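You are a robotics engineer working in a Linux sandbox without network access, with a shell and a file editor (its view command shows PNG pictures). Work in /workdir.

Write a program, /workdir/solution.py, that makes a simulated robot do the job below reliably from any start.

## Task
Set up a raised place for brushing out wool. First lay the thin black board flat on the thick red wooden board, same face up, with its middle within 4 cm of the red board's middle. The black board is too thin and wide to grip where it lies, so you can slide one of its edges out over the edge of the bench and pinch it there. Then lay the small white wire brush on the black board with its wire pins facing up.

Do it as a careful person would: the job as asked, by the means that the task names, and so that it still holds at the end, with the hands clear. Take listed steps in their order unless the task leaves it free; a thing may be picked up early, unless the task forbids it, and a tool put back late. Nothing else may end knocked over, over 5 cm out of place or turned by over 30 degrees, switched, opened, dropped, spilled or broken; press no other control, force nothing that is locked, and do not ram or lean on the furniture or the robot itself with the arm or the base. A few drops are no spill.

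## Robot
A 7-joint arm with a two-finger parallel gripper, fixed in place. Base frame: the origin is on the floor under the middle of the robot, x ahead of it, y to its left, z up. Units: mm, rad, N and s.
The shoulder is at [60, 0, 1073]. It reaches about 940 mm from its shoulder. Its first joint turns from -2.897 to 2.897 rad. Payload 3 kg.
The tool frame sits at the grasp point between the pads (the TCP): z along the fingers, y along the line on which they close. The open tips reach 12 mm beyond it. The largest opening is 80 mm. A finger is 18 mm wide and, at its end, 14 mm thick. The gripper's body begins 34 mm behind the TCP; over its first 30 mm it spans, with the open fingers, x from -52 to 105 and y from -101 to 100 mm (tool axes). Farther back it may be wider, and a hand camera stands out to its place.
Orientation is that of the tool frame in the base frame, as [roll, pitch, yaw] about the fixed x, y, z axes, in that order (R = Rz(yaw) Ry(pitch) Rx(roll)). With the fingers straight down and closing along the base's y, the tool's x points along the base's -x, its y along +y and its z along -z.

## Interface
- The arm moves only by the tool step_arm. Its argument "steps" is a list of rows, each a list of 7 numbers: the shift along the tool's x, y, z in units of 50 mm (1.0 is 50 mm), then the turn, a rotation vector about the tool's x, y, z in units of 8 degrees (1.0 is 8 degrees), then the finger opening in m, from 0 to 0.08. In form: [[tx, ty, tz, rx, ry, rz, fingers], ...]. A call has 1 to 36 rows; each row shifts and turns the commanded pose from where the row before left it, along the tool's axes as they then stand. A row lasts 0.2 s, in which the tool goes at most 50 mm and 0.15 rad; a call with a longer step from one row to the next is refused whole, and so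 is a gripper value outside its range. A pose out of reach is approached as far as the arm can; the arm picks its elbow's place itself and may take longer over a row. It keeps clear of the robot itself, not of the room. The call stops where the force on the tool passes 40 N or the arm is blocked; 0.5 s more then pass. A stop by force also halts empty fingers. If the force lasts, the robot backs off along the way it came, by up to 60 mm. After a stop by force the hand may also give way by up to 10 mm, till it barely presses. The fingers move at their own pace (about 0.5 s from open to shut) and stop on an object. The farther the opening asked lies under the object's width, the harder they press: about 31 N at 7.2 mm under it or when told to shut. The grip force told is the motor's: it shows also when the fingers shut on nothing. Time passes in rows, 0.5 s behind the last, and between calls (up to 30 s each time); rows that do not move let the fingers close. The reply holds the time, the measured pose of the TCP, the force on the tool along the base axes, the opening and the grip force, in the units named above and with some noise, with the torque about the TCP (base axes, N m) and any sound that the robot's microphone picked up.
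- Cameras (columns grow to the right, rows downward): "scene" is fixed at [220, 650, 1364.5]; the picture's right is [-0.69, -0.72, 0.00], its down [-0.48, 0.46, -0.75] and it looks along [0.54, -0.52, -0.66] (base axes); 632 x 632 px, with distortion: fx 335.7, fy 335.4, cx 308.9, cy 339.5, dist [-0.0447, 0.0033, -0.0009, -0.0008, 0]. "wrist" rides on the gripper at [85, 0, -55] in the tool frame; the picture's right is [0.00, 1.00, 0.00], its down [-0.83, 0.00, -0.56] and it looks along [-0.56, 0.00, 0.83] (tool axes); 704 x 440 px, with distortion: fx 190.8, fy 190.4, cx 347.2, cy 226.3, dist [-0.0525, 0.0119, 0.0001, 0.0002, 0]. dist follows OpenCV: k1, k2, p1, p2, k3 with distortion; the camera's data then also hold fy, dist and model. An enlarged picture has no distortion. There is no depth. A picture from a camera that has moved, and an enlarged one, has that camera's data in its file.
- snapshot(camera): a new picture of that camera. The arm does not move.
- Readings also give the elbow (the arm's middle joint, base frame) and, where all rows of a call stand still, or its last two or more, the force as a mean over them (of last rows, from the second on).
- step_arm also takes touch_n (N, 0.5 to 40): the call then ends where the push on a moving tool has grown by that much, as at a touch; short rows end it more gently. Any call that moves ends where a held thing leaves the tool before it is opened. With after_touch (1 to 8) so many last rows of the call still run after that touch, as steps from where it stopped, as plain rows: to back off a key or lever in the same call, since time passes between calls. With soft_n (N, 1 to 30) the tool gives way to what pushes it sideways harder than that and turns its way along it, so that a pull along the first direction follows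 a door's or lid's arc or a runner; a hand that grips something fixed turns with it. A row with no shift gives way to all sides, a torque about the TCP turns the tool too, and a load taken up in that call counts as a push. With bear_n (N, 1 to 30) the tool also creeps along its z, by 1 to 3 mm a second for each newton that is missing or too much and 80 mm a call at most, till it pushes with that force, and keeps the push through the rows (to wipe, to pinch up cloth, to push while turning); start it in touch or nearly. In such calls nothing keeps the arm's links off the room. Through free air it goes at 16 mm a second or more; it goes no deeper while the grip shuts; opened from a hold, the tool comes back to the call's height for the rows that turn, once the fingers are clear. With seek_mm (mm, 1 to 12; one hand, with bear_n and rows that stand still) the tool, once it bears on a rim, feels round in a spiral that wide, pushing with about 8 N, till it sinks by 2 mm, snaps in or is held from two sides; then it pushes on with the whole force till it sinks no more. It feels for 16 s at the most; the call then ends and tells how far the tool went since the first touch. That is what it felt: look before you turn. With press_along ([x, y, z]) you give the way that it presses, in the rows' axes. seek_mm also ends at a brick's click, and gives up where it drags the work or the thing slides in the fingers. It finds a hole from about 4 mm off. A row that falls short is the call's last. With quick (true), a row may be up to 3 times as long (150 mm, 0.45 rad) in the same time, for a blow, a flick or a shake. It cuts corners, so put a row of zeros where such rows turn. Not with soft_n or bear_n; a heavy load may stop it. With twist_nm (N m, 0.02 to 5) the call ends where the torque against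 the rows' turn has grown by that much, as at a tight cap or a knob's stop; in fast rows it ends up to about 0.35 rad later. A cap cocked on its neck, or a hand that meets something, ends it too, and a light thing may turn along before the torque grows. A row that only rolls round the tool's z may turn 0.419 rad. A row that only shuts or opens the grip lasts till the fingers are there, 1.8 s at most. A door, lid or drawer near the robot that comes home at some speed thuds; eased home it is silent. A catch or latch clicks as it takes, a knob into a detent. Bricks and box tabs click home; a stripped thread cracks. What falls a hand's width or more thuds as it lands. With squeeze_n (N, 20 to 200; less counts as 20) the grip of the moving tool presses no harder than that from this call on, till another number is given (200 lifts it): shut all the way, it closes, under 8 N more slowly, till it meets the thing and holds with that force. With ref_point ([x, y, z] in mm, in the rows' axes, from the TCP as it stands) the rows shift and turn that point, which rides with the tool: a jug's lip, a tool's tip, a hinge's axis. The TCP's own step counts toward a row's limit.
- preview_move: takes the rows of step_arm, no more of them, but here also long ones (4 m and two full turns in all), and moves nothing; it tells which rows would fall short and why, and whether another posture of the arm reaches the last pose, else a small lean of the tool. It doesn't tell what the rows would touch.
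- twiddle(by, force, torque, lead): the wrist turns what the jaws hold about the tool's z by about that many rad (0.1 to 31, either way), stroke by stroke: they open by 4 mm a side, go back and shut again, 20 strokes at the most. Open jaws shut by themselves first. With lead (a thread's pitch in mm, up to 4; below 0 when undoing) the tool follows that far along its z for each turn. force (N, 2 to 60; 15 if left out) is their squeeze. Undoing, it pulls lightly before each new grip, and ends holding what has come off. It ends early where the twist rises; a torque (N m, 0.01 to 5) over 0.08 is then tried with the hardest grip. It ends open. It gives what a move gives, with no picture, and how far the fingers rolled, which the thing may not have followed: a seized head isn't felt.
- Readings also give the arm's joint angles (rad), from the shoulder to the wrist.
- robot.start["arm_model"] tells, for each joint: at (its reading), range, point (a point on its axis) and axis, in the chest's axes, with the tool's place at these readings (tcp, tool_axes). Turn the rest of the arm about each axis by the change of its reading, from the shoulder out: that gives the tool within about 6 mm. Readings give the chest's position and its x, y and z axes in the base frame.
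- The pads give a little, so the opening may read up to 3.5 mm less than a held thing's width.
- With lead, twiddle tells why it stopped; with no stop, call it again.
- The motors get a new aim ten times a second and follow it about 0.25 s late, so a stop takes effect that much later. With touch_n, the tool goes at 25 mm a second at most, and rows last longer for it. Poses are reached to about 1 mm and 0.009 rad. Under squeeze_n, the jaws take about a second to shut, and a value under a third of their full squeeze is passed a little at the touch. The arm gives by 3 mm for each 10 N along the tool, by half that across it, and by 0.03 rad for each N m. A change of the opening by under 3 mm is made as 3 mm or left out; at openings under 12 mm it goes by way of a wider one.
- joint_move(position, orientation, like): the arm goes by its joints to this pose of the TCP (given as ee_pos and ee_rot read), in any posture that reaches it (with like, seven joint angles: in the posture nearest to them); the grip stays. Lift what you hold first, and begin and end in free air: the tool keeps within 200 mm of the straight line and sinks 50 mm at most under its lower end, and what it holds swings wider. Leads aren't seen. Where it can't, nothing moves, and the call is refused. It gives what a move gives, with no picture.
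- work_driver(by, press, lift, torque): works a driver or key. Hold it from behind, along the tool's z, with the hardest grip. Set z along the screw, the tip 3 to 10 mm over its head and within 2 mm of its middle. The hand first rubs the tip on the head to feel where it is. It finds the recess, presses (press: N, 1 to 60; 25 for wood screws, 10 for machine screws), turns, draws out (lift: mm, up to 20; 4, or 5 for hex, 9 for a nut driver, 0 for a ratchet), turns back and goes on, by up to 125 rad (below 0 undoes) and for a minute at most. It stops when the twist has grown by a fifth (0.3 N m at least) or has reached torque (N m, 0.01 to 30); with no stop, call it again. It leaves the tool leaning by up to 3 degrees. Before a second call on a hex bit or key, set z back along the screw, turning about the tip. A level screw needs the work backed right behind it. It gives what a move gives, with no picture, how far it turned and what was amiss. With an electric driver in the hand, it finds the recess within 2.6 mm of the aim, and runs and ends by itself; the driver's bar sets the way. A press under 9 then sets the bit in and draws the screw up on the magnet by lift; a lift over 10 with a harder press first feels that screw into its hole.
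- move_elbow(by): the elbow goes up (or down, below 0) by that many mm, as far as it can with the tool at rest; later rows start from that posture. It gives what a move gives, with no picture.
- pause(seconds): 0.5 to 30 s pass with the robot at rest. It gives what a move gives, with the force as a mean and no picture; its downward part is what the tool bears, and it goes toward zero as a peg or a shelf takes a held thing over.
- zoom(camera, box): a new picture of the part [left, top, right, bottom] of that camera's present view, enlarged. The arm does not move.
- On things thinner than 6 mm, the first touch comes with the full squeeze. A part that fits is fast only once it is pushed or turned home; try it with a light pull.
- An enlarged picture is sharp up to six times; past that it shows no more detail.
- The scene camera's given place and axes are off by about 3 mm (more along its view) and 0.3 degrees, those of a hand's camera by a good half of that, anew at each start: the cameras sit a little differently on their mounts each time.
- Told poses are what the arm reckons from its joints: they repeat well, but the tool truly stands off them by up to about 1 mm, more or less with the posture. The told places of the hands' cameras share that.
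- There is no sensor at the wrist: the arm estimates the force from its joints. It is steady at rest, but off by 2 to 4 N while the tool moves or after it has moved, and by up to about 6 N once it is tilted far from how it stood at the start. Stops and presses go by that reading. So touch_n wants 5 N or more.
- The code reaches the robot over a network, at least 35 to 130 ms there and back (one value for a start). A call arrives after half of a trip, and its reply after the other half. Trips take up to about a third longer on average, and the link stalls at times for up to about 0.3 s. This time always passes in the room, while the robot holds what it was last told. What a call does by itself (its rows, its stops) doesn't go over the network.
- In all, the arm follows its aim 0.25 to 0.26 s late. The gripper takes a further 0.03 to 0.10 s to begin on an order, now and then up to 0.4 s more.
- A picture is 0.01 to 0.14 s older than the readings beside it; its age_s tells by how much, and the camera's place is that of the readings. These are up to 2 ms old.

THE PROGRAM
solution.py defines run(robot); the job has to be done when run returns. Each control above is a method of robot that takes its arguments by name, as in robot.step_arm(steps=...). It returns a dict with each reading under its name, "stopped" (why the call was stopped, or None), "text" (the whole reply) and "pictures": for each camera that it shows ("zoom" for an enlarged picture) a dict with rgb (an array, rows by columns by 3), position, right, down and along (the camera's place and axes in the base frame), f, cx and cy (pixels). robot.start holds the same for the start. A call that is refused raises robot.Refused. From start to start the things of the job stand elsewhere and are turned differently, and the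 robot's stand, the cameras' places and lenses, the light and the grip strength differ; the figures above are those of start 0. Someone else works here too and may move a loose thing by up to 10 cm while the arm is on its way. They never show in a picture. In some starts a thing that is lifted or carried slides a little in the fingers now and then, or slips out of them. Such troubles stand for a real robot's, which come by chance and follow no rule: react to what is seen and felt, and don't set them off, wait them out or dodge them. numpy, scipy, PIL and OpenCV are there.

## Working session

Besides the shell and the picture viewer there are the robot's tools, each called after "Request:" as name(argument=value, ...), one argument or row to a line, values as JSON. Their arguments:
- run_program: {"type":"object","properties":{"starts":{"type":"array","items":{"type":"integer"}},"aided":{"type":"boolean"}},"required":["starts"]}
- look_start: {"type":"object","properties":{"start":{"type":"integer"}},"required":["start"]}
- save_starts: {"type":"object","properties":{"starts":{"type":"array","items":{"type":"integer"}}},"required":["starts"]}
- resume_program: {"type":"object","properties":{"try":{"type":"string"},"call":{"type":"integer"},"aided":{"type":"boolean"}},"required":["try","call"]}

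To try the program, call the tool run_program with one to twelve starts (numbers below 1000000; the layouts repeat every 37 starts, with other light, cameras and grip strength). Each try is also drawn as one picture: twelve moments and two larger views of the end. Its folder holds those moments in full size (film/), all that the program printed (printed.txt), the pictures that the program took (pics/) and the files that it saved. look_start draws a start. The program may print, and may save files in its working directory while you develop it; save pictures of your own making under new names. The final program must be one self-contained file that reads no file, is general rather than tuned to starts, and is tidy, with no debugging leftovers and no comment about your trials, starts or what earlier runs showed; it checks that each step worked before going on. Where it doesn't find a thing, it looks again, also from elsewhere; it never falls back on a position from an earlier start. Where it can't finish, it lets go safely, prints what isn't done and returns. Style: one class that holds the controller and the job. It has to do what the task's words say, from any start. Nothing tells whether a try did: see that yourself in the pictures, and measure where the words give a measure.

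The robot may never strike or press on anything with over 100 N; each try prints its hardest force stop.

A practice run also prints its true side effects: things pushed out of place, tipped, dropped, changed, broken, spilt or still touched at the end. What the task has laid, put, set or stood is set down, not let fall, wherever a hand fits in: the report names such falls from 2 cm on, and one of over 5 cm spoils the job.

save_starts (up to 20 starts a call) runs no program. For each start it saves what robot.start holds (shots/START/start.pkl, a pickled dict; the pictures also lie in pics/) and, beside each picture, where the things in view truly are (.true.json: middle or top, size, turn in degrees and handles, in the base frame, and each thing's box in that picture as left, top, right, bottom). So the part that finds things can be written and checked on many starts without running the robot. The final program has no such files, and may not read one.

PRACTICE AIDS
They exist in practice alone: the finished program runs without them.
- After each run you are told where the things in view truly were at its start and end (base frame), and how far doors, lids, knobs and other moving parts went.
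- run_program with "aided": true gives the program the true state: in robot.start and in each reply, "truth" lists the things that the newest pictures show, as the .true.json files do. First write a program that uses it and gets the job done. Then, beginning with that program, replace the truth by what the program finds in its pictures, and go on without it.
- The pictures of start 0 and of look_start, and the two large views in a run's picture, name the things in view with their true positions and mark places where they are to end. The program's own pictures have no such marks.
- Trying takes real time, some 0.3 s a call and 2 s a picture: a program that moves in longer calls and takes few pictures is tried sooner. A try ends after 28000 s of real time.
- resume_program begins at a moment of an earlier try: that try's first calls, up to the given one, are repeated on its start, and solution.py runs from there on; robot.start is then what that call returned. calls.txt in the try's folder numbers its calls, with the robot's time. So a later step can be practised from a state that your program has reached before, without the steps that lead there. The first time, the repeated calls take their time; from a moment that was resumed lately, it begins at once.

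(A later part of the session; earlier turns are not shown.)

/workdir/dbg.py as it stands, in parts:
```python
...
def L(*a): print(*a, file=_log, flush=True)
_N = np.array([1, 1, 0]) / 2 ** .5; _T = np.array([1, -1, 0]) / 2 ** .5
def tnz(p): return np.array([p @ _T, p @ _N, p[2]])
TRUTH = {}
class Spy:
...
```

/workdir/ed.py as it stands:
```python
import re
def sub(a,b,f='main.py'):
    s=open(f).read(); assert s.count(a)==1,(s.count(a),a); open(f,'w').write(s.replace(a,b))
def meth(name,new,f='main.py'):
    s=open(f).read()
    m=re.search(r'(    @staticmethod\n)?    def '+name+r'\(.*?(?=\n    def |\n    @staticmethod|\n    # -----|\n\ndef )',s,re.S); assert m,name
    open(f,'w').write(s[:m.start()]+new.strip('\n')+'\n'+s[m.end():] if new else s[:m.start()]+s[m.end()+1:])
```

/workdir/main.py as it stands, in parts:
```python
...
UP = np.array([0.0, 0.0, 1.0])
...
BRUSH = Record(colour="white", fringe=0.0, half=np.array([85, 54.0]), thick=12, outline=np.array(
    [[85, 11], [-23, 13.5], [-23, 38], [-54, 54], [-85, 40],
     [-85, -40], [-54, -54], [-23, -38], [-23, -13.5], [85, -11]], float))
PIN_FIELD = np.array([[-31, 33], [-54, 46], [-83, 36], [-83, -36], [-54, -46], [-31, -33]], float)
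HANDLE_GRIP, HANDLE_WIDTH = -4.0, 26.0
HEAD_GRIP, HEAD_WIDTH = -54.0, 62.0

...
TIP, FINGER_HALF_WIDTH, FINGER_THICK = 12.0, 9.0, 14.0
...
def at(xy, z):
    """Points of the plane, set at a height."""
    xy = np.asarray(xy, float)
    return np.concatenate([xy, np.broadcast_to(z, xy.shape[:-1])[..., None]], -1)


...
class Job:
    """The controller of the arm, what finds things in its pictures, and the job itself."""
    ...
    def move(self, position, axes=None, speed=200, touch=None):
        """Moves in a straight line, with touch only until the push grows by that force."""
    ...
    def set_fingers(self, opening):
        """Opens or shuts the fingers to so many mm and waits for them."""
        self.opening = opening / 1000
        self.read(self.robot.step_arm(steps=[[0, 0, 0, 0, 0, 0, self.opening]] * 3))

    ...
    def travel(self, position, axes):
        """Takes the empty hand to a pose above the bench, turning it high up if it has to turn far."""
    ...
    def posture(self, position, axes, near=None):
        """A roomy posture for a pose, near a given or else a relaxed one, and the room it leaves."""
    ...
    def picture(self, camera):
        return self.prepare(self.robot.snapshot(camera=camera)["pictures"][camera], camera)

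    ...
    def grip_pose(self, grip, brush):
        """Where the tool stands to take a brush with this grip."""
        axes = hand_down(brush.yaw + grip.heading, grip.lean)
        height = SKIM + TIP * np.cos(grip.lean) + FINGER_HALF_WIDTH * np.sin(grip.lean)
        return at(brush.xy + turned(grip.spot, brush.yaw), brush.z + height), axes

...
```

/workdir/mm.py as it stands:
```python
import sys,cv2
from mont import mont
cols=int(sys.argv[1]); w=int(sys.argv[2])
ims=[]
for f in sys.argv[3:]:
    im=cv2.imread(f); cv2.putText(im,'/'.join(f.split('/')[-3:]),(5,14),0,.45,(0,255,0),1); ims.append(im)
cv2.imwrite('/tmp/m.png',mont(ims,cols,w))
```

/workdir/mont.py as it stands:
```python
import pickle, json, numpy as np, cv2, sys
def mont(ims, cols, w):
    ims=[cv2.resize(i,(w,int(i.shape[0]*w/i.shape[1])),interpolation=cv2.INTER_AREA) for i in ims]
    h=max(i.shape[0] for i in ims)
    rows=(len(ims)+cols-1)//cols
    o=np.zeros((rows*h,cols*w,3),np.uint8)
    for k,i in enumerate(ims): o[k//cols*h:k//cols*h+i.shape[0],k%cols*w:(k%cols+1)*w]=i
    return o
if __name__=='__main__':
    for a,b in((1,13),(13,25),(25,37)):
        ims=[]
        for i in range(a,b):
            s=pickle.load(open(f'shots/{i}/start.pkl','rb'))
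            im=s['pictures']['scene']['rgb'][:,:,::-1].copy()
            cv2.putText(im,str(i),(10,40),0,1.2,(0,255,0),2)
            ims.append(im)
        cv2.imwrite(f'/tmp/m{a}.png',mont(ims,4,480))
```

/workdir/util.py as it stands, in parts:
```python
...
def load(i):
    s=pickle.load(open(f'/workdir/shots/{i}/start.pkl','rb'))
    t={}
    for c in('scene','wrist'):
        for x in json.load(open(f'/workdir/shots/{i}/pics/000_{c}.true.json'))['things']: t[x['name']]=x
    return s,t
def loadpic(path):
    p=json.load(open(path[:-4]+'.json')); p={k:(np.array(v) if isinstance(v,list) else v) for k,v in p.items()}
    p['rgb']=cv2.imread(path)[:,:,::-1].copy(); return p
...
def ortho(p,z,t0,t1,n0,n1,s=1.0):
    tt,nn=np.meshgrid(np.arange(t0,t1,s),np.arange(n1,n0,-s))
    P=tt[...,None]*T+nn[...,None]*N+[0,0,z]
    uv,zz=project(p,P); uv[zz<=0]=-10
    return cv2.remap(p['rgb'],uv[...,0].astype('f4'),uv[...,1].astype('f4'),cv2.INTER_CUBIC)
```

```bash
cd /workdir && sed -n 284,316p main.py; cat runs/007_start0/log.txt | cut -c1-170 | sed -n 140,260p | grep -v "fit None"; cat runs/007_start0/printed.txt | head -30
```

```text
        if near is None:
            near = np.array([bearing(position - self.shoulder), 0.4, 0, 2, 0, 1, -0.8])
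        else:
            found = found[np.abs(found - near).max(1) < 1.3]
        if not len(found):
            return None, -np.inf
        room = self.room(found)
        best = np.argmax(np.minimum(room, 60) - 25 * np.linalg.norm(found - near, axis=1))
        return found[best], room[best]

    def within_reach(self, position, axes):
        """The nearest place on the line from the shoulder at which the arm holds these axes with ease."""
        outward = at(unit(bearing(position - self.shoulder)), 0)
        sense = -1 if (position - self.shoulder) @ outward > 500 else 1
        for shift in range(0, 400, 20):
            if self.posture(position + sense * shift * outward, axes)[1] > 40:
                return position + sense * shift * outward
        return position

    # ------------------------------------------------------------------ seeing

    def picture(self, camera):
        return self.prepare(self.robot.snapshot(camera=camera)["pictures"][camera], camera)

    def prepare(self, picture, camera):
        """Adds colour maps to a picture: 1 where a colour is, -1 where not, 0 where the robot hides it."""
        view = Record(**picture)
        r, g, b = np.moveaxis(cv2.GaussianBlur(view.rgb.astype(np.float32), (0, 0), 0.6), -1, 0)
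        view.value = np.maximum(np.maximum(r, g), b)
        saturation = (r - b) / (view.value + 8)
        yellowness = (g - b) / np.maximum(r - b, 8)
        view.seen = self.unhidden(view, camera)
        maps = {"red": ramp(yellowness, 0.34, 0.2) * ramp((r - g) / (view.value + 8), 0.13, 0.22),
  < pins_up True
> pick_brush
  < choose_grip {'spot': [-54.0, np.float64(-26.5)], 'heading': 1.57, 'lean': 0.0, 'width': 62.0, 'opening': 80.0, 'merit': -15.0}
   68 joint t114.6 [149.  816.2 970.7] F[0.3, -2.0, 0.1] gap 80.1/0.0 q[ 0.6  0.9  0.2  0.9 -0.2  1.3 -3.2] 
   69 step_ t115.8 [148.8 816.6 889.9] F[-0.7, 0.0, 1.5] gap 80.1/0.0 q[ 0.6  1.   0.2  1.  -0.2  1.2 -3.2] 
   70 snapshot {'camera': 'wrist'}
  < fit white [205.  845.5 800.5] yaw 312.1 sh 0.92 iv 1.00 su 50 ERR [1.4 1.3 0.5] 0.1 tilt 0
   71 step_ t117.4 [149.7 822.  837.5] F[0.7, -0.9, 1.7] gap 80.1/0.0 q[ 0.6  1.1  0.2  0.9 -0.2  1.1 -3.2] 
   72 snapshot {'camera': 'wrist'}
  < fit white [203.2 846.4 800.5] yaw 312.2 sh 0.66 iv 1.00 su 20 ERR [-0.5  2.2  0.5] 0.2 tilt 0
   73 step_ t118.5 [147.9 822.6 836.7] F[0.5, -1.9, -0.3] gap 80.1/0.1 q[ 0.6  1.1  0.2  0.9 -0.2  1.1 -3.2] 
   74 step_ t120.1 [148.1 822.9 825. ] F[-0.8, -0.6, 0.6] gap 80.1/0.1 q[ 0.6  1.1  0.2  0.9 -0.2  1.1 -3.2] stopped in row 5: the force on the tool changed by as much as
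   75 step_ t121.0 [148.2 822.5 828.6] F[-1.3, -1.6, -0.2] gap 80.1/0.1 q[ 0.6  1.1  0.2  0.9 -0.2  1.1 -3.2] 
   76 step_ t122.9 [147.3 822.7 812.3] F[-0.5, -0.6, -0.3] gap 80.1/0.1 q[ 0.6  1.2  0.2  0.9 -0.2  1.1 -3.2] stopped in row 5: the force on the tool changed by as much a
  < feel_down -0.20000000000004547
   77 step_ t123.7 [147.2 822.5 814.4] F[1.2, -1.3, -1.0] gap 80.1/0.1 q[ 0.6  1.1  0.2  0.9 -0.2  1.1 -3.2] 
   78 step_ t125.2 [147.3 822.4 814.4] F[0.9, -1.8, -0.5] gap 60.3/31.1 q[ 0.6  1.1  0.2  0.9 -0.2  1.1 -3.2] 
  < pick_brush {'spot': [-54.0, np.float64(-26.5)], 'heading': 1.57, 'lean': 0.0, 'width': 62.0, 'opening': 80.0, 'merit': -15.0}
> put_brush
   79 step_ t126.6 [147.5 822.2 855.9] F[0.2, -0.6, -0.8] gap 60.3/30.7 q[ 0.5  1.1  0.2  0.9 -0.2  1.1 -3.2] 
   80 step_ t128.5 [ 86.1 741.4 857.3] F[-0.2, -0.8, -0.4] gap 0.0/21.6 q[ 0.5  0.7  0.2  1.6 -0.2  0.9 -3.1] stopped in row 5: the held thing left the tool; the commande
   81 step_ t130.2 [ 85.9 741.7 857.1] F[-0.4, -0.5, -0.4] gap 80.1/0.1 q[ 0.5  0.7  0.2  1.6 -0.2  0.9 -3.1] 
   82 step_ t131.2 [ 86.6 741.8 887.2] F[0.7, -1.2, -1.0] gap 80.1/0.1 q[ 0.5  0.7  0.3  1.6 -0.2  0.9 -3.1] 
   83 step_ t132.5 [ 86.1 741.5 970.4] F[-0.7, -1.7, 0.5] gap 80.1/0.0 q[ 0.5  0.6  0.3  1.5 -0.2  1.1 -3.1] 
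   84 joint t137.7 [  22.1  679.  1009.3] F[-0.3, -1.3, -0.3] gap 80.1/0.1 q[ 0.9  0.6 -0.1  1.4  0.1  1.6 -0. ] 
   85 snapshot {'camera': 'wrist'}
  < fit black [ 25.5 616.7 811.4] yaw 135.7 sh 0.98 iv 1.00 su 116 ERR [ 0.  -1.3 -6.6] 0.7 tilt 0
  < fit black [ 22.5 619.  818.5] yaw 135.4 sh 0.51 iv 1.00 su 57 ERR [-3.   0.9  0.5] 0.4 tilt 0
  < see_boards True
    lies on the red board lift 10.9 miss 6.8
> look_for_brush
  < fit white [-361.5  782.4  800.5] yaw 318.3 sh 0.32 iv 1.00 su 19 ERR [-531.2  -16.6    0.5] 9.3 tilt 0
  < fit white [-319.7  770.2  824.5] yaw 140.2 sh 0.28 iv 0.92 su 6 ERR [-489.4  -28.8   24.5] 11.2 tilt 0
   86 step_ t141.1 [ 217.6  795.9 1006.5] F[-0.5, -2.2, -2.0] gap 80.1/0.1 q[ 0.6  0.9 -0.1  0.9  0.1  1.3 -0.3] 
   87 snapshot {'camera': 'wrist'}
  < fit white [169.3 796.7 800.5] yaw 308.6 sh 0.98 iv 1.00 su 57 ERR [-0.4 -2.3  0.5] -0.4 tilt 0
  < fit white [165.3 789.2 824.5] yaw 308.7 sh 0.53 iv 1.00 su 10 ERR [-4.4 -9.8 24.5] -0.3 tilt 0
  < look_for_brush view
  < pins_up True
> pick_brush
  < choose_grip {'spot': [np.float64(-4.0), 0], 'heading': 3.14, 'lean': 0.0, 'width': 26.0, 'opening': 54.0, 'merit': 0.0}
   88 joint t146.0 [165.  797.6 970.5] F[0.1, -1.0, -0.2] gap 80.1/0.2 q[ 0.8  0.8 -0.3  1.1  0.2  1.2  1.4] 
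   89 step_ t147.4 [165.6 796.9 889.9] F[0.5, -2.0, 0.5] gap 54.0/0.0 q[ 0.8  0.9 -0.3  1.2  0.2  1.1  1.4] 
   90 snapshot {'camera': 'wrist'}
  < fit white [167.3 799.7 800.5] yaw 308.9 sh 0.82 iv 1.00 su 29 ERR [-2.4  0.7  0.5] -0.1 tilt 0
   91 step_ t148.8 [164.1 799.7 836.7] F[-0.4, -1.8, -0.7] gap 54.0/0.1 q[ 0.8  1.  -0.2  1.1  0.2  1.   1.4] 
   92 snapshot {'camera': 'wrist'}
  < fit white [170.3 800.1 800.5] yaw 308.3 sh 0.59 iv 1.00 su 20 ERR [0.6 1.1 0.5] -0.7 tilt 0
   93 step_ t149.9 [166.  800.6 836.5] F[-0.2, -0.6, -1.4] gap 54.0/0.2 q[ 0.8  1.  -0.2  1.1  0.2  1.   1.4] 
   94 step_ t152.1 [166.7 801.  812.5] F[0.8, -2.4, 0.7] gap 54.0/0.1 q[ 0.8  1.1 -0.2  1.1  0.3  1.   1.4] stopped in row 7: the force on the tool changed by as much as 
  < feel_down 0.0
   95 step_ t153.0 [166.7 800.9 814.6] F[0.2, -1.1, -0.4] gap 54.0/0.2 q[ 0.8  1.1 -0.2  1.1  0.3  1.   1.4] 
   96 step_ t154.4 [166.8 800.9 814.5] F[0.0, -1.0, -0.3] gap 30.0/31.3 q[ 0.8  1.1 -0.2  1.1  0.3  1.   1.4] 
   97 step_ t155.7 [166.8 800.9 814.5] F[0.4, -1.1, -0.6] gap 54.0/0.0 q[ 0.8  1.1 -0.2  1.1  0.3  1.   1.4] 
   98 step_ t156.8 [166.7 800.5 844.2] F[0.8, 0.1, -1.3] gap 54.0/0.0 q[ 0.8  1.  -0.2  1.1  0.2  1.   1.4] 
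   99 step_ t158.3 [165.9 800.3 969.7] F[-1.3, -1.1, -0.8] gap 80.1/0.2 q[ 0.8  0.9 -0.3  1.1  0.2  1.3  1.4] 
   100 joint t161.4 [170.6 715.2 986.2] F[-0.7, -1.8, 0.2] gap 80.1/0.0 q[ 0.6  0.5 -0.   1.6  0.   1.  -0.2] 
   101 snapshot {'camera': 'wrist'}
> look_for_brush
  < fit white [168.7 797.  800.5] yaw 309.0 sh 0.95 iv 1.00 su 53 ERR [-0.3 -4.2  0.5] -0.0 tilt 0
  < fit white [158.4 780.2 824.5] yaw 309.1 sh 0.50 iv 1.00 su 10 ERR [-10.6 -21.   24.5] 0.1 tilt 0
  < look_for_brush view
  < pins_up True
> pick_brush
  < choose_grip {'spot': [np.float64(-4.0), 0], 'heading': 3.14, 'lean': 0.0, 'width': 26.0, 'opening': 54.0, 'merit': 0.0}
   102 joint t165.3 [164.8 797.6 970. ] F[-1.5, 0.0, 0.0] gap 80.1/0.1 q[ 0.8  0.8 -0.3  1.1  0.2  1.2  1.4] 
   103 step_ t166.5 [165.  798.  890.7] F[-0.8, -0.2, -0.5] gap 54.0/0.1 q[ 0.8  0.9 -0.2  1.1  0.2  1.1  1.4] 
   104 snapshot {'camera': 'wrist'}
  < fit white [167.  801.7 800.5] yaw 309.5 sh 0.78 iv 1.00 su 27 ERR [-2.   0.6  0.5] 0.5 tilt 0
   105 step_ t168.2 [163.3 802.1 836.7] F[-1.0, -2.1, -0.6] gap 54.0/0.0 q[ 0.8  1.  -0.2  1.1  0.2  1.   1.4] 
   106 snapshot {'camera': 'wrist'}
  < fit white [169.9 801.9 800.5] yaw 308.9 sh 0.63 iv 1.00 su 23 ERR [0.9 0.7 0.5] -0.1 tilt 0
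   107 step_ t169.3 [165.9 802.6 837.4] F[-1.9, -0.5, -0.2] gap 54.0/0.1 q[ 0.8  1.  -0.2  1.1  0.2  1.   1.4] 
   108 step_ t171.5 [166.  802.4 812.4] F[-1.8, -1.6, 0.7] gap 53.7/0.1 q[ 0.8  1.1 -0.2  1.1  0.2  1.   1.4] stopped in row 7: the force on the tool changed by as much a
  < feel_down -0.10000000000002274
   109 step_ t172.4 [165.8 802.5 814.4] F[-1.5, 0.3, 0.0] gap 54.0/0.1 q[ 0.8  1.1 -0.2  1.1  0.2  1.   1.4] 
   110 step_ t173.9 [165.8 802.5 814.3] F[-1.6, 0.3, 0.1] gap 30.0/30.9 q[ 0.8  1.1 -0.2  1.1  0.2  1.   1.4] 
   111 step_ t175.3 [165.7 802.4 814.3] F[-1.7, 0.2, 0.1] gap 54.0/0.0 q[ 0.8  1.1 -0.2  1.1  0.2  1.   1.4] 
   112 step_ t176.4 [165.7 802.6 844.2] F[-0.4, -0.6, -0.9] gap 54.0/0.0 q[ 0.8  1.  -0.2  1.1  0.2  1.1  1.4] 
   113 step_ t177.8 [165.9 802.4 969.8] F[0.3, -0.3, -0.7] gap 80.1/0.0 q[ 0.8  0.9 -0.2  1.   0.2  1.3  1.4] 
   114 joint t180.9 [170.7 716.6 985. ] F[-0.4, -2.2, -0.6] gap 80.1/0.0 q[ 0.7  0.5 -0.1  1.6  0.   1.1 -0.2] 
   115 snapshot {'camera': 'wrist'}
> look_for_brush
  < fit white [168.6 798.8 800.5] yaw 309.4 sh 0.95 iv 1.00 su 53 ERR [-0.4 -3.8  0.5] -0.6 tilt 0
  < fit white [158.3 782.  824.5] yaw 309.4 sh 0.50 iv 1.00 su 10 ERR [-10.7 -20.6  24.5] -0.6 tilt 0
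  < look_for_brush view
  < pins_up True
> pick_brush
  < choose_grip {'spot': [np.float64(-4.0), 0], 'heading': 3.14, 'lean': 0.0, 'width': 26.0, 'opening': 54.0, 'merit': 0.0}
   116 joint t184.7 [164.1 799.4 970.4] F[-1.2, -1.7, -0.6] gap 80.1/0.1 q[ 0.8  0.9 -0.3  1.1  0.3  1.3  1.4] 
   117 step_ t186.0 [164.9 799.  889.9] F[0.6, -1.0, 0.7] gap 54.0/0.0 q[ 0.8  0.9 -0.3  1.1  0.3  1.1  1.4] 
   118 snapshot {'camera': 'wrist'}
  < fit white [167.2 802.8 800.5] yaw 309.9 sh 0.80 iv 1.00 su 26 ERR [-1.8  0.2  0.5] -0.1 tilt 0
   119 step_ t187.6 [163.2 803.3 837. ] F[-0.2, -2.1, 0.0] gap 54.0/0.1 q[ 0.8  1.  -0.3  1.1  0.3  1.   1.4] 
   120 snapshot {'camera': 'wrist'}
  < fit white [169.6 803.1 800.5] yaw 309.3 sh 0.61 iv 1.00 su 20 ERR [0.6 0.5 0.5] -0.7 tilt 0
   121 step_ t188.7 [165.5 803.  837. ] F[0.0, -1.2, -1.0] gap 54.0/0.0 q[ 0.8  1.  -0.3  1.1  0.3  1.   1.4] 
   122 step_ t190.9 [165.3 804.2 812.4] F[0.2, -2.9, 2.7] gap 54.0/0.2 q[ 0.8  1.1 -0.3  1.1  0.3  1.   1.4] stopped in row 7: the force on the tool changed by as much as
  < feel_down -0.10000000000002274
   123 step_ t191.8 [165.3 804.  814.2] F[-0.3, -1.9, 1.0] gap 54.0/0.0 q[ 0.8  1.1 -0.3  1.1  0.3  1.   1.4] 
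   124 step_ t193.3 [165.2 804.  814.1] F[-0.3, -2.2, 1.1] gap 30.0/31.1 q[ 0.8  1.1 -0.3  1.1  0.3  1.   1.4] 
   125 step_ t194.7 [165.3 804.1 814.2] F[-0.4, -2.1, 1.0] gap 54.0/0.0 q[ 0.8  1.1 -0.3  1.1  0.3  1.   1.4] 
   126 step_ t195.8 [165.3 804.1 844.7] F[-0.2, 0.4, 0.1] gap 54.0/0.0 q[ 0.8  1.  -0.3  1.1  0.3  1.1  1.4] 
   127 step_ t197.2 [165.5 803.5 970.1] F[-0.8, -1.4, -0.6] gap 80.1/0.1 q[ 0.8  0.9 -0.3  1.   0.2  1.3  1.4] 
   128 joint t200.3 [170.3 717.9 985.6] F[0.4, -0.6, -0.5] gap 80.1/0.1 q[ 0.7  0.5 -0.1  1.6  0.   1.1 -0.2] 
   129 snapshot {'camera': 'wrist'}
> look_for_brush
  < fit white [168.1 800.  800.5] yaw 309.8 sh 0.95 iv 1.00 su 53 ERR [-0.9 -4.   0.5] -0.2 tilt 0
  < fit white [170.2 780.8 824.5] yaw 312.3 sh 0.53 iv 1.00 su 15 ERR [  1.2 -23.2  24.5] 2.3 tilt 0
  < look_for_brush view
  < pins_up True
> pick_brush
  < choose_grip {'spot': [np.float64(-4.0), 0], 'heading': 3.14, 'lean': 0.0, 'width': 26.0, 'opening': 54.0, 'merit': 0.0}
   130 joint t204.4 [164.3 800.3 970.3] F[-0.7, -0.2, 0.5] gap 80.1/0.1 q[ 0.8  0.9 -0.3  1.1  0.2  1.3  1.4] 
   131 step_ t205.7 [164.3 800.4 889.9] F[-0.7, -1.2, 0.9] gap 54.0/0.1 q[ 0.8  0.9 -0.3  1.1  0.2  1.1  1.4] 
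   132 snapshot {'camera': 'wrist'}
  < fit white [167.6 804.1 800.5] yaw 310.4 sh 0.95 iv 1.00 su 50 ERR [-1.4  0.2  0.5] 0.4 tilt 0
   133 step_ t207.1 [163.6 804.9 836.9] F[-1.1, -3.0, 0.4] gap 54.0/0.1 q[ 0.8  1.  -0.3  1.1  0.3  1.1  1.4] 
   134 snapshot {'camera': 'wrist'}
Not finished: the brush does not lie on the black board with its pins up.
```

```bash
cd /workdir && python3 mm.py 2 700 runs/007_start0/pics/049_wrist.png runs/007_start0/pics/053_wrist.png runs/007_start0/pics/055_wrist.png runs/007_start0/pics/046_wrist.png; python3 -c "
import json
for x in json.load(open('shots/0/pics/000_scene.true.json'))['things']:
    if x['name'].split()[0] in ('wire','black','red'): print(x)
"
```

```text
{'name': 'black sorting board', 'centre': [665.0, 170.0, 803.0], 'size': [300.0, 175.0, 6.0], 'yaw': -45.0, 'tilt': 0, 'foot_top_z': [800.0, 806.0], 'box': [285, 303, 364, 383]}
{'name': 'red wooden board', 'centre': [459.0, 417.0, 809.0], 'size': [200.0, 260.0, 18.0], 'yaw': 45.0, 'tilt': 0, 'foot_top_z': [800.0, 818.0], 'box': [243, 390, 374, 525]}
{'name': 'wire slicker brush', 'centre': [774.0, 400.0, 812.0], 'size': [108.0, 170.0, 25.0], 'yaw': 45.0, 'tilt': 0, 'foot_top_z': [800.0, 825.0], 'box': [193, 335, 242, 387]}
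```

View /tmp/m.png

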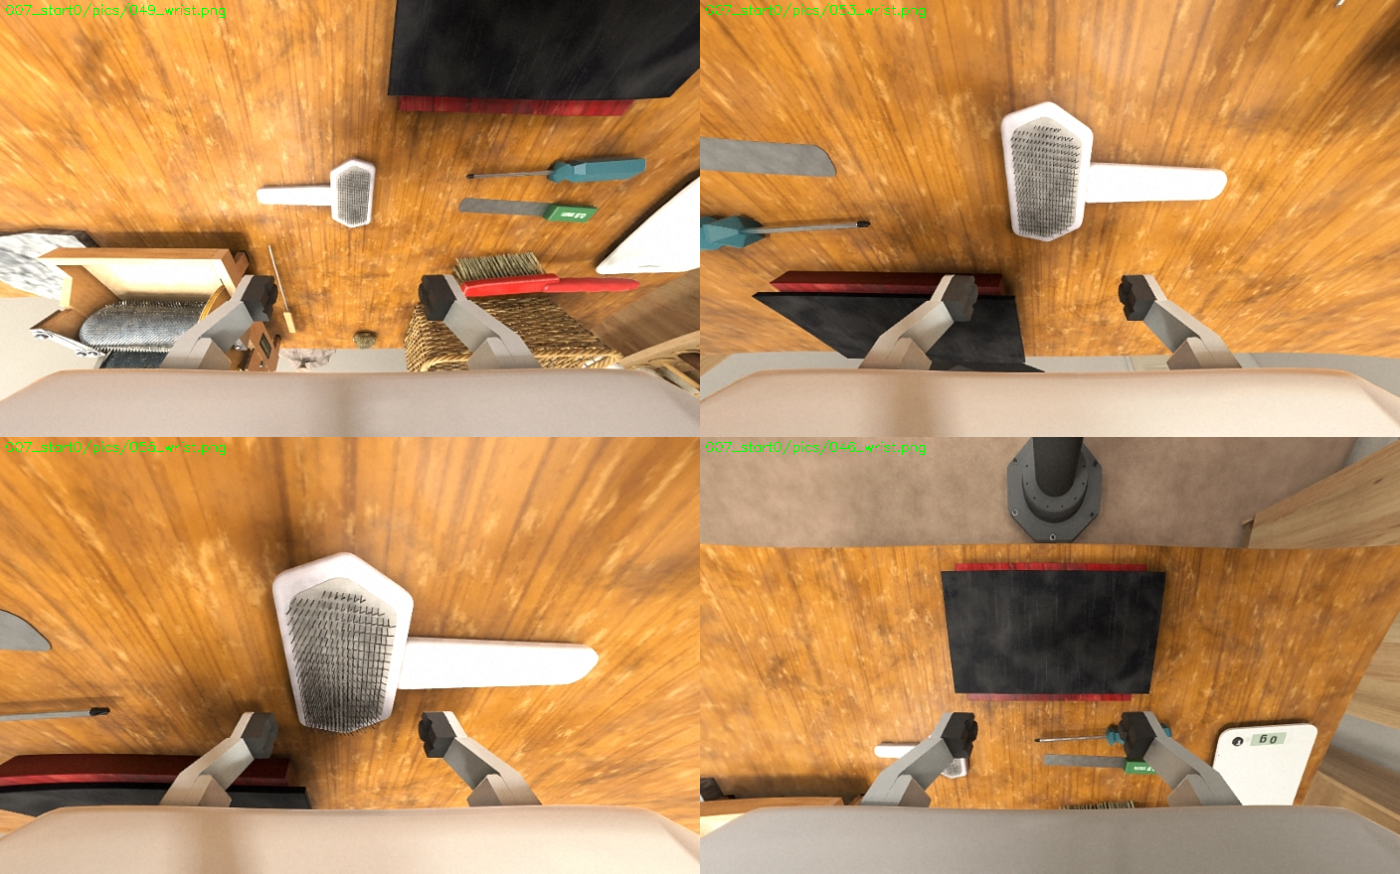

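```bash
cd /workdir && python3 - <<'E'
from ed import *
sub("HANDLE_GRIP, HANDLE_WIDTH = -4.0, 26.0","HANDLE_GRIP, HANDLE_WIDTH = -4.0, 30.0")
sub("HEAD_GRIP, HEAD_WIDTH = -54.0, 62.0","HEAD_GRIP, HEAD_WIDTH = -54.0, 61.0")
E
cat > exp/e4.py <<'E'

def tpose(tag):
    t = TRUTH['wire']; L('      ', tag, 'TRUE', tnz(np.array(t['centre'])), 'yaw', t['yaw'], 'tilt', t['tilt'], t['foot_top_z'])
def run(robot):
    r = Spy(robot); j = Job(r)
    j.bench = 800.; j.inward = _N[:2]
    rd = TRUTH['red']; j.edge = np.array(rd['centre']) @ _N - 129
    def tb():
        t = TRUTH['wire']
        return Record(kind=BRUSH, xy=np.array(t['centre'][:2]), yaw=np.radians(t['yaw'] - 90), z=800.)
    if 'wire' not in TRUTH: j.picture('scene')
    grip = Record(spot=[HEAD_GRIP, -29.5], heading=np.pi / 2, lean=0.0, width=61, opening=80)
    for lean in np.radians([0, 10, 20, 30, 38, 45]):
        grip.lean = lean; grip.spot[1] = -(18.5 + TIP * np.sin(lean) + 9 * np.cos(lean))
        if j.posture(*j.grip_pose(grip, tb()))[1] > 35: break
    L('lean', np.degrees(lean))
    for rep in range(3):
        for k in range(3):
            b = tb(); p, ax = j.grip_pose(grip, b)
            j.travel(p + 30 * UP, ax) if rep == 0 and k == 0 else j.move(p + 30 * UP, ax)
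            j.picture('wrist'); tpose('hover')
            if np.linalg.norm(tb().xy - b.xy) < 3: break
        j.move(p, speed=25, touch=8)
        j.set_fingers(0); j.picture('wrist'); tpose('gripped')
        j.move(j.aim + 15 * UP, speed=60); j.picture('wrist'); tpose('lifted')
        r.pause(seconds=3); j.picture('wrist'); tpose('paused')
        j.move(j.aim - 60 * _N, speed=110); j.move(j.aim + 60 * _N, speed=110); j.picture('wrist'); tpose('carried')
        j.move(at(j.aim[:2], p[2]), speed=25, touch=8); j.set_fingers(80); j.move(j.aim + 30 * UP); j.picture('wrist'); tpose('put')
E
cat main.py dbg.py exp/e4.py > solution.py
```

```text
(no output)
```

Request:
run_program(
  starts=[0,3,4],
  aided=true,
)

```text
start 0: the program ran to its end; ended at 55 s after 49 calls; force stops 0; side effects: none; picture: runs/008_start0/film.png
truly, at the start (base frame, mm): black sorting board middle [665.0, 170.0, 803.0], turned -45.0 degrees; red wooden board middle [459.0, 417.0, 809.0], turned 45.0 degrees; wire slicker brush middle [774.0, 400.0, 812.0], turned 45.0 degrees
truly, at the end (base frame, mm): black sorting board middle [665.0, 170.0, 803.0], turned -45.0 degrees; red wooden board middle [459.0, 417.0, 809.0], turned 45.0 degrees; wire slicker brush middle [779.0, 398.0, 812.0], turned 45.0 degrees; cross-tip screwdriver middle [515.0, 600.0, 813.0], turned -41.0 degrees; thin gap gauge middle [553.0, 653.0, 807.0], turned -48.0 degrees; hand brush middle [597.0, 781.0, 839.0], turned -39.0 degrees; doffer pin middle [1006.0, 507.0, 809.0], turned -45.0 degrees; pulley side front block screw middle [1094.0, 515.0, 932.0], turned to -0.0 degrees (shut 0.0, open 360.0); small drum middle [1121.0, 365.0, 889.0], turned to 0.0 degrees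 (shut 0.0, open 360.0); pulley side bearing block middle [1134.0, 554.0, 911.0], slid to 0.1 (shut -2.0, open 4.0); drum carder middle [1165.0, 395.0, 877.0], turned -45.0 degrees
truly, parts that move: card drawer slides from 0 (shut) to 300 (open) mm: 0 at the start, 0 to 0 on the way, 0 at the end; pulley side front block screw turns from 0 (shut) to 360 (open) degrees: -0 at the start, -0 to -0 on the way, -0 at the end; small drum turns from 0 (shut) to 360 (open) degrees: 0 at the start, 0 to 0 on the way, 0 at the end; tool drawer slides from 0 (shut) to 300 (open) mm: 0 at the start, 0 to 0 on the way, 0 at the end; pulley side bearing block slides from -2 (shut) to 4 (open) mm: 0.1 at the start, 0.1 to 0.1 on the way, 0.1 at the end

start 3: the program ran to its end; ended at 54 s after 49 calls; force stops 0; side effects: none; picture: runs/008_start3/film.png
truly, at the start (base frame, mm): black sorting board middle [665.0, 170.0, 803.0], turned -45.0 degrees; red wooden board middle [459.0, 417.0, 809.0], turned 45.0 degrees; wire slicker brush middle [774.0, 400.0, 812.0], turned 45.0 degrees; cross-tip screwdriver middle [515.0, 600.0, 813.0], turned -41.0 degrees
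truly, at the end (base frame, mm): black sorting board middle [665.0, 170.0, 803.0], turned -45.0 degrees; red wooden board middle [459.0, 417.0, 809.0], turned 45.0 degrees; wire slicker brush middle [775.0, 399.0, 812.0], turned 45.0 degrees; card drawer middle [771.0, 192.0, 695.0], slid to 0.0 (shut 0.0, open 300.0); cross-tip screwdriver middle [515.0, 600.0, 813.0], turned -41.0 degrees; thin gap gauge middle [553.0, 653.0, 807.0], turned -48.0 degrees; tool drawer middle [417.0, 545.0, 695.0], slid to 0.0 (shut 0.0, open 300.0); doffer pin middle [1006.0, 507.0, 809.0], turned -45.0 degrees; small drum middle [1121.0, 365.0, 889.0], turned to 0.0 degrees (shut 0.0, open 360.0); pulley side bearing block middle [1134.0, 554.0, 911.0], slid to 0.1 (shut -2.0, open 4.0); drum carder middle [1165.0, 395.0, 877.0], turned -45.0 degrees
truly, parts that move: card drawer slides from 0 (shut) to 300 (open) mm: 0 at the start, 0 to 0 on the way, 0 at the end; small drum turns from 0 (shut) to 360 (open) degrees: 0 at the start, 0 to 0 on the way, 0 at the end; tool drawer slides from 0 (shut) to 300 (open) mm: 0 at the start, 0 to 0 on the way, 0 at the end; pulley side bearing block slides from -2 (shut) to 4 (open) mm: 0.1 at the start, 0.1 to 0.1 on the way, 0.1 at the end

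start 4: the program ran to its end; ended at 52 s after 49 calls; force stops 0; side effects: none; picture: runs/008_start4/film.png
truly, at the start (base frame, mm): black sorting board middle [665.0, 241.0, 803.0], turned -45.0 degrees; red wooden board middle [459.0, 488.0, 809.0], turned 45.0 degrees; wire slicker brush middle [774.0, 471.0, 812.0], turned 45.0 degrees; tool drawer middle [417.0, 616.0, 695.0], slid to 0.0 (shut 0.0, open 300.0); cross-tip screwdriver middle [515.0, 671.0, 813.0], turned -41.0 degrees; wool scale tare button middle [352.0, 847.0, 819.0], slid to -0.0 (shut 0.0, open 2.0)
truly, at the end (base frame, mm): black sorting board middle [665.0, 241.0, 803.0], turned -45.0 degrees; red wooden board middle [459.0, 488.0, 809.0], turned 45.0 degrees; wire slicker brush middle [779.0, 468.0, 812.0], turned 46.0 degrees; card drawer middle [771.0, 262.0, 695.0], slid to 0.0 (shut 0.0, open 300.0); cross-tip screwdriver middle [515.0, 671.0, 813.0], turned -41.0 degrees; hand brush middle [597.0, 852.0, 839.0], turned -39.0 degrees; thin gap gauge middle [553.0, 724.0, 807.0], turned -48.0 degrees; tool drawer middle [417.0, 616.0, 695.0], slid to 0.0 (shut 0.0, open 300.0); doffer pin middle [1006.0, 577.0, 809.0], turned -45.0 degrees; small drum middle [1121.0, 435.0, 889.0], turned to 0.0 degrees (shut 0.0, open 360.0); drum carder middle [1165.0, 466.0, 877.0], turned -45.0 degrees
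truly, parts that move: tool drawer slides from 0 (shut) to 300 (open) mm: 0 at the start, 0 to 0 on the way, 0 at the end; wool scale tare button slides from 0 (shut) to 2 (open) mm: -0 at the start, -0 to -0 on the way, -0 at the end; card drawer slides from 0 (shut) to 300 (open) mm: 0 at the start, 0 to 0 on the way, 0 at the end; small drum turns from 0 (shut) to 360 (open) degrees: 0 at the start, 0 to 0 on the way, 0 at the end
```

```bash
cd /workdir && for s in 0 3 4; do echo == $s; grep -E "TRUE|lean|left|stopped" runs/008_start$s/log.txt | cut -c1-150; done
```

```text
== 0
lean 0.0
       hover TRUE [264.5 830.1 812. ] yaw 45.0 tilt 0 [800.0, 825.0]
       gripped TRUE [265.9 830.1 813. ] yaw 45.0 tilt 0 [800.0, 825.0]
       lifted TRUE [265.2 830.9 827. ] yaw 45.0 tilt 0 [815.0, 840.0]
       paused TRUE [265.2 830.9 827. ] yaw 45.0 tilt 0 [815.0, 840.0]
       carried TRUE [265.9 830.1 827. ] yaw 45.0 tilt 0 [814.0, 840.0]
       put TRUE [265.9 830.1 812. ] yaw 45.0 tilt 0 [800.0, 825.0]
       hover TRUE [265.9 830.1 812. ] yaw 45.0 tilt 0 [800.0, 825.0]
       gripped TRUE [266.6 830.9 813. ] yaw 45.0 tilt 0 [800.0, 825.0]
   23 step_ t28.3 [211.4 802.4 828.8] F[1.3, -0.8, -0.7] gap 39.3/31.8 q[ 0.4  1.1  0.3  1.  -0.3  1.1 -3.3] stopped in row 2: the held thing left the
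       lifted TRUE [268.  830.9 813. ] yaw 45.0 tilt 0 [800.0, 825.0]
       paused TRUE [268.  830.9 812. ] yaw 45.0 tilt 0 [800.0, 825.0]
       carried TRUE [268.  830.9 813. ] yaw 45.0 tilt 0 [800.0, 825.0]
   30 step_ t36.2 [211.4 803.2 828.9] F[-1.5, -1.1, -0.5] gap 39.3/31.3 q[ 0.4  1.1  0.3  1.  -0.3  1.1 -3.3] stopped in row 3: the force on the tool 
       put TRUE [268.  830.9 812. ] yaw 45.0 tilt 0 [800.0, 825.0]
       hover TRUE [268.  830.9 812. ] yaw 45.0 tilt 0 [800.0, 825.0]
       gripped TRUE [268.7 831.6 813. ] yaw 45.0 tilt 0 [800.0, 825.0]
       lifted TRUE [268.7 831.6 828. ] yaw 45.0 tilt 0 [815.0, 840.0]
       paused TRUE [268.7 831.6 828. ] yaw 45.0 tilt 0 [815.0, 840.0]
       carried TRUE [268.7 831.6 828. ] yaw 45.0 tilt 0 [815.0, 841.0]
       put TRUE [269.4 832.3 812. ] yaw 45.0 tilt 0 [800.0, 825.0]
== 3
lean 0.0
       hover TRUE [264.5 830.1 812. ] yaw 45.0 tilt 0 [800.0, 825.0]
       gripped TRUE [264.5 830.1 812. ] yaw 45.0 tilt 0 [800.0, 825.0]
       lifted TRUE [264.5 830.1 827. ] yaw 45.0 tilt 0 [815.0, 840.0]
       paused TRUE [264.5 830.1 827. ] yaw 45.0 tilt 0 [815.0, 840.0]
       carried TRUE [264.5 830.1 827. ] yaw 45.0 tilt 0 [814.0, 840.0]
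       put TRUE [264.5 830.1 812. ] yaw 45.0 tilt 0 [800.0, 825.0]
       hover TRUE [264.5 830.1 812. ] yaw 45.0 tilt 0 [800.0, 825.0]
       gripped TRUE [265.2 829.4 812. ] yaw 45.0 tilt 0 [800.0, 825.0]
       lifted TRUE [265.2 829.4 827. ] yaw 45.0 tilt 0 [815.0, 840.0]
       paused TRUE [264.5 830.1 827. ] yaw 45.0 tilt 0 [815.0, 840.0]
       carried TRUE [264.5 830.1 827. ] yaw 45.0 tilt 0 [815.0, 840.0]
       put TRUE [265.2 829.4 812. ] yaw 45.0 tilt 0 [800.0, 825.0]
       hover TRUE [265.2 829.4 812. ] yaw 45.0 tilt 0 [800.0, 825.0]
       gripped TRUE [265.9 830.1 813. ] yaw 45.0 tilt 0 [800.0, 825.0]
       lifted TRUE [265.2 829.4 828. ] yaw 45.0 tilt 0 [815.0, 840.0]
       paused TRUE [265.2 829.4 827. ] yaw 45.0 tilt 0 [815.0, 840.0]
       carried TRUE [265.9 830.1 827. ] yaw 45.0 tilt 0 [815.0, 840.0]
       put TRUE [265.9 830.1 812. ] yaw 45.0 tilt 0 [800.0, 825.0]
== 4
lean 10.0
       hover TRUE [214.3 880.3 812. ] yaw 45.0 tilt 0 [800.0, 825.0]
       gripped TRUE [216.4 881.1 813. ] yaw 45.0 tilt 0 [800.0, 825.0]
       lifted TRUE [215.7 880.3 827. ] yaw 45.0 tilt 0 [815.0, 840.0]
       paused TRUE [215.7 880.3 827. ] yaw 45.0 tilt 0 [815.0, 840.0]
       carried TRUE [216.4 881.1 827. ] yaw 45.0 tilt 0 [814.0, 840.0]
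       put TRUE [215.7 880.3 812. ] yaw 45.0 tilt 0 [800.0, 825.0]
       hover TRUE [215.7 880.3 812. ] yaw 45.0 tilt 0 [800.0, 825.0]
       gripped TRUE [217.1 881.8 813. ] yaw 45.0 tilt 0 [800.0, 825.0]
       lifted TRUE [216.4 881.1 826. ] yaw 46.0 tilt 0 [814.0, 839.0]
       paused TRUE [216.4 881.1 827. ] yaw 46.0 tilt 0 [815.0, 840.0]
       carried TRUE [217.8 881.1 826. ] yaw 45.0 tilt 3 [810.0, 841.0]
       put TRUE [217.1 881.8 812. ] yaw 45.0 tilt 0 [800.0, 825.0]
       hover TRUE [217.1 881.8 812. ] yaw 45.0 tilt 0 [800.0, 825.0]
       gripped TRUE [219.2 882.5 813. ] yaw 46.0 tilt 0 [800.0, 825.0]
       lifted TRUE [218.5 881.8 828. ] yaw 46.0 tilt 0 [815.0, 840.0]
       paused TRUE [218.5 881.8 828. ] yaw 46.0 tilt 0 [815.0, 840.0]
   43 step_ t47.7 [163.  792.2 831.3] F[0.3, -0.1, 1.1] gap 39.4/24.9 q[ 0.5  0.9  0.2  1.4 -0.2  0.7 -3.2] stopped in row 3: the held thing left the 
       carried TRUE [219.9 881.8 813. ] yaw 46.0 tilt 0 [800.0, 826.0]
   46 step_ t50.1 [163.1 852.6 831.2] F[1.8, 0.4, -0.2] gap 39.4/25.4 q[ 0.5  1.1  0.2  0.9 -0.2  0.9 -3.2] stopped in row 3: the force on the tool ch
       put TRUE [219.9 881.8 812. ] yaw 46.0 tilt 0 [800.0, 825.0]
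```

```bash
cd /workdir && cat > exp/e5.py <<'E'

def tpose(tag):
    t = TRUTH['wire']; L('      ', tag, 'TRUE', tnz(np.array(t['centre'])), 'yaw', t['yaw'], 'tilt', t['tilt'], t['foot_top_z'])
def run(robot):
    r = Spy(robot); j = Job(r)
    j.bench = 800.; j.inward = _N[:2]
    rd = TRUTH['red']; j.edge = np.array(rd['centre']) @ _N - 129
    def tb():
        t = TRUTH['wire']
        return Record(kind=BRUSH, xy=np.array(t['centre'][:2]), yaw=np.radians(t['yaw'] - 90), z=800.)
    if 'wire' not in TRUTH: j.picture('scene')
    grip = Record(spot=[HEAD_GRIP, -29.5], heading=np.pi / 2, lean=0.0, width=61, opening=80)
    for lean in np.radians([0, 10, 20, 30, 38, 45]):
        grip.lean = lean; grip.spot[1] = -(18.5 + TIP * np.sin(lean) + 9 * np.cos(lean))
        if j.posture(*j.grip_pose(grip, tb()))[1] > 35: break
    for rep in range(9):
        if rep == 1: grip = Record(spot=[-4, 0], heading=np.pi, lean=0.0, width=30, opening=54); j.opening = .054
        for k in range(3):
            b = tb(); p, ax = j.grip_pose(grip, b)
            j.travel(p + 30 * UP, ax) if rep < 2 and k == 0 else j.move(p + 30 * UP, ax)
            j.picture('wrist')
            if np.linalg.norm(tb().xy - b.xy) < 3: break
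        j.move(p, speed=25, touch=8)
        j.set_fingers(0)
        if rep == 0:
            j.move(j.aim - 80 * _N + UP, speed=60); j.set_fingers(80); j.move(j.aim + 30 * UP); j.picture('wrist'); tpose('dragged'); continue
        j.move(j.aim + 15 * UP, speed=60)
        j.move(j.aim - 80 * _N, speed=110); j.move(j.aim + 80 * _N, speed=110); j.picture('wrist'); tpose('carried')
        j.move(at(j.aim[:2], p[2]), speed=25, touch=8); j.set_fingers(54); j.move(j.aim + 30 * UP); j.picture('wrist')
E
cat main.py dbg.py exp/e5.py > solution.py
```

```text
(no output)
```

Request:
run_program(
  starts=[0,4],
  aided=true,
)

```text
start 0: the program ran to its end; ended at 128 s after 109 calls; force stops 0; side effects: red board was pushed out of place; picture: runs/009_start0/film.png
truly, at the start (base frame, mm): black sorting board middle [665.0, 170.0, 803.0], turned -45.0 degrees; red wooden board middle [459.0, 417.0, 809.0], turned 45.0 degrees; wire slicker brush middle [774.0, 400.0, 812.0], turned 45.0 degrees
truly, at the end (base frame, mm): black sorting board middle [662.0, 162.0, 803.0], turned -43.0 degrees; red wooden board middle [384.0, 383.0, 809.0], turned 18.0 degrees; wire slicker brush middle [660.0, 342.0, 812.0], turned 46.0 degrees; cross-tip screwdriver middle [515.0, 600.0, 813.0], turned -41.0 degrees; thin gap gauge middle [553.0, 653.0, 807.0], turned -48.0 degrees; hand brush middle [597.0, 781.0, 839.0], turned -39.0 degrees
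truly, parts that move: card drawer slides from 0 (shut) to 300 (open) mm: 0 at the start, 0 to 0 on the way, 0 at the end; pulley side front block screw turns from 0 (shut) to 360 (open) degrees: -0 at the start, -0 to -0 on the way, -0 at the end; small drum turns from 0 (shut) to 360 (open) degrees: 0 at the start, 0 to 0 on the way, 0 at the end; tool drawer slides from 0 (shut) to 300 (open) mm: 0 at the start, 0 to 0 on the way, 0 at the end; pulley side bearing block slides from -2 (shut) to 4 (open) mm: 0.1 at the start, 0.1 to 0.1 on the way, 0.1 at the end

start 4: the program ran to its end; ended at 119 s after 107 calls; force stops 0; side effects: none; picture: runs/009_start4/film.png
truly, at the start (base frame, mm): black sorting board middle [665.0, 241.0, 803.0], turned -45.0 degrees; red wooden board middle [459.0, 488.0, 809.0], turned 45.0 degrees; wire slicker brush middle [774.0, 471.0, 812.0], turned 45.0 degrees; tool drawer middle [417.0, 616.0, 695.0], slid to 0.0 (shut 0.0, open 300.0); cross-tip screwdriver middle [515.0, 671.0, 813.0], turned -41.0 degrees; wool scale tare button middle [352.0, 847.0, 819.0], slid to -0.0 (shut 0.0, open 2.0)
truly, at the end (base frame, mm): black sorting board middle [675.0, 249.0, 803.0], turned -48.0 degrees; red wooden board middle [458.0, 489.0, 809.0], turned 45.0 degrees; wire slicker brush middle [638.0, 342.0, 818.0], turned 32.0 degrees; card drawer middle [771.0, 262.0, 695.0], slid to 0.0 (shut 0.0, open 300.0); tool drawer middle [417.0, 616.0, 695.0], slid to 0.0 (shut 0.0, open 300.0); cross-tip screwdriver middle [515.0, 671.0, 813.0], turned -41.0 degrees; thin gap gauge middle [553.0, 724.0, 807.0], turned -48.0 degrees
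truly, parts that move: tool drawer slides from 0 (shut) to 300 (open) mm: 0 at the start, 0 to 0 on the way, 0 at the end; wool scale tare button slides from 0 (shut) to 2 (open) mm: -0 at the start, -0 to -0 on the way, -0 at the end; card drawer slides from 0 (shut) to 300 (open) mm: 0 at the start, 0 to 0 on the way, 0 at the end; small drum turns from 0 (shut) to 360 (open) degrees: 0 at the start, 0 to 0 on the way, 0 at the end
```

```bash
cd /workdir && for s in 0 4; do echo == $s; grep -E "TRUE|lean|left|stopped" runs/009_start$s/log.txt | cut -c1-150; done
```

```text
== 0
       dragged TRUE [232.6 710.6 812. ] yaw 47.0 tilt 0 [800.0, 825.0]
       carried TRUE [231.9 709.9 828. ] yaw 47.0 tilt 0 [815.0, 840.0]
   31 step_ t44.6 [228.2 708.5 829.2] F[0.3, -0.2, 0.0] gap 0.0/23.9 q[ 0.7  0.8 -0.3  1.6  0.3  0.8  1.1] stopped in row 1: the held thing left the t
       carried TRUE [232.6 710.6 812. ] yaw 47.0 tilt 0 [800.0, 825.0]
   43 step_ t57.0 [228.7 705.3 829.4] F[0.5, -1.6, 1.0] gap 0.0/24.1 q[ 0.7  0.8 -0.3  1.6  0.2  0.8  1.1] stopped in row 1: the held thing left the t
       carried TRUE [232.6 710.6 812. ] yaw 46.0 tilt 0 [800.0, 825.0]
       carried TRUE [230.5 709.9 827. ] yaw 46.0 tilt 2 [812.0, 843.0]
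       carried TRUE [228.4 709.2 827. ] yaw 46.0 tilt 5 [807.0, 848.0]
       carried TRUE [224.2 707.8 827. ] yaw 46.0 tilt 4 [808.0, 845.0]
       carried TRUE [224.2 709.2 828. ] yaw 46.0 tilt 0 [815.0, 840.0]
       carried TRUE [224.9 708.5 827. ] yaw 46.0 tilt 0 [815.0, 840.0]
== 4
       dragged TRUE [216.4 800.4 812. ] yaw 45.0 tilt 0 [800.0, 825.0]
   17 step_ t30.2 [212.3 795.1 829.2] F[1.4, 1.6, -0.2] gap 0.0/19.4 q[ 0.7  1.  -0.2  1.1  0.2  1.   1.3] stopped in row 1: the held thing left the t
       carried TRUE [216.4 800.4 812. ] yaw 45.0 tilt 0 [800.0, 825.0]
       carried TRUE [210.7 767.9 825. ] yaw 30.0 tilt 0 [812.0, 838.0]
   32 step_ t45.3 [208.8 769.1 820.2] F[1.5, -0.7, 1.0] gap 30.1/24.7 q[ 0.7  0.9 -0.2  1.3  0.2  0.9  1.5] stopped in row 4: the force on the tool ch
       carried TRUE [207.2 770.  822. ] yaw 29.0 tilt 4 [804.0, 840.0]
   44 step_ t57.1 [207.1 769.5 822.7] F[-0.7, -0.5, 0.4] gap 29.4/24.7 q[ 0.7  0.9 -0.2  1.3  0.2  0.9  1.5] stopped in row 4: the force on the tool c
       carried TRUE [207.2 770.  826. ] yaw 32.0 tilt 5 [807.0, 845.0]
   56 step_ t68.8 [203.3 770.8 817.8] F[0.4, 0.4, 2.9] gap 30.4/24.7 q[ 0.7  1.  -0.2  1.3  0.2  0.9  1.5] stopped in row 4: the force on the tool cha
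   62 step_ t74.1 [204.1 771.2 817.9] F[-1.9, 0.6, 0.8] gap 53.6/0.7 q[ 0.7  1.  -0.2  1.3  0.2  0.9  1.5] stopped in row 7: the force on the tool cha
   66 step_ t78.3 [203.4 696.2 832.6] F[-0.6, 1.1, -0.6] gap 0.0/18.0 q[ 0.8  0.7 -0.2  1.7  0.2  0.8  1.4] stopped in row 1: the held thing left the 
       carried TRUE [207.2 689.4 818. ] yaw 29.0 tilt 0 [806.0, 831.0]
   68 step_ t79.5 [203.2 696.6 831. ] F[0.2, 0.4, 0.5] gap 0.0/17.9 q[ 0.8  0.7 -0.2  1.7  0.2  0.8  1.4] stopped in row 3: the force on the tool chan
   74 step_ t84.7 [201.9 684.7 818. ] F[0.7, 0.8, 2.1] gap 53.9/0.0 q[ 0.8  0.7 -0.2  1.8  0.2  0.7  1.5] stopped in row 7: the force on the tool chan
       carried TRUE [205.8 683.8 832. ] yaw 29.0 tilt 0 [819.0, 845.0]
   80 step_ t91.5 [202.4 685.3 818.7] F[0.8, -0.2, 0.8] gap 30.1/25.4 q[ 0.8  0.7 -0.2  1.8  0.2  0.7  1.5] stopped in row 4: the force on the tool ch
   86 step_ t96.7 [205.1 693.3 818.2] F[1.3, -0.5, 1.5] gap 54.2/0.0 q[ 0.7  0.7 -0.2  1.7  0.2  0.7  1.4] stopped in row 7: the force on the tool cha
       carried TRUE [209.3 691.6 833. ] yaw 32.0 tilt 0 [821.0, 846.0]
   92 step_ t103.4 [205.3 692.8 818. ] F[-1.4, 0.8, 2.0] gap 30.4/24.8 q[ 0.7  0.7 -0.2  1.7  0.2  0.7  1.4] stopped in row 4: the force on the tool c
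   98 step_ t109.4 [205.7 693.6 817.8] F[-1.6, -1.4, 1.1] gap 54.2/0.2 q[ 0.7  0.7 -0.2  1.7  0.2  0.7  1.4] stopped in row 7: the force on the tool c
       carried TRUE [209.3 693.  834. ] yaw 32.0 tilt 0 [821.0, 847.0]
```

```bash
cd /workdir && ls runs/008_start3/pics | head -8; python3 - <<'E'
from util import *
import glob
ims=[]
for f,t0,n0 in (('runs/007_start0/pics/053_wrist.png',264.5,830.1),(sorted(glob.glob('runs/008_start3/pics/*wrist.png'))[1],264.5,830.1)):
  p=loadpic(f)
  for z in (812,):
    im=ortho(p,z,t0-100,t0+100,n0-65,n0+65,0.2)[:,:,::-1].copy()
    for k in range(-100,101,10):
        cv2.line(im,(int((k+100)*5),0),(int((k+100)*5),650),(255,0,0) if k%50==0 else (200,200,120),1); cv2.putText(im,str(k),(int((k+100)*5)+1,10),0,.35,(0,0,0))
    for k in range(-60,61,10):
        cv2.line(im,(0,int((65-k)*5)),(1000,int((65-k)*5)),(255,0,0) if k%50==0 else (200,200,120),1); cv2.putText(im,str(k),(0,int((65-k)*5)),0,.35,(0,0,0))
    ims.append(im)
  print(p['position']@T-t0,p['position']@N-n0,p['position'][2])
cv2.imwrite('/tmp/m.png',np.vstack(ims))
E
```

```text
000_scene.json
000_scene.png
000_wrist.json
000_wrist.png
004_wrist.json
004_wrist.png
008_wrist.json
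008_wrist.png
-54.0650219188835 54.914847333082776 943.9
-54.98426073442599 56.8240356422865 898.1
```

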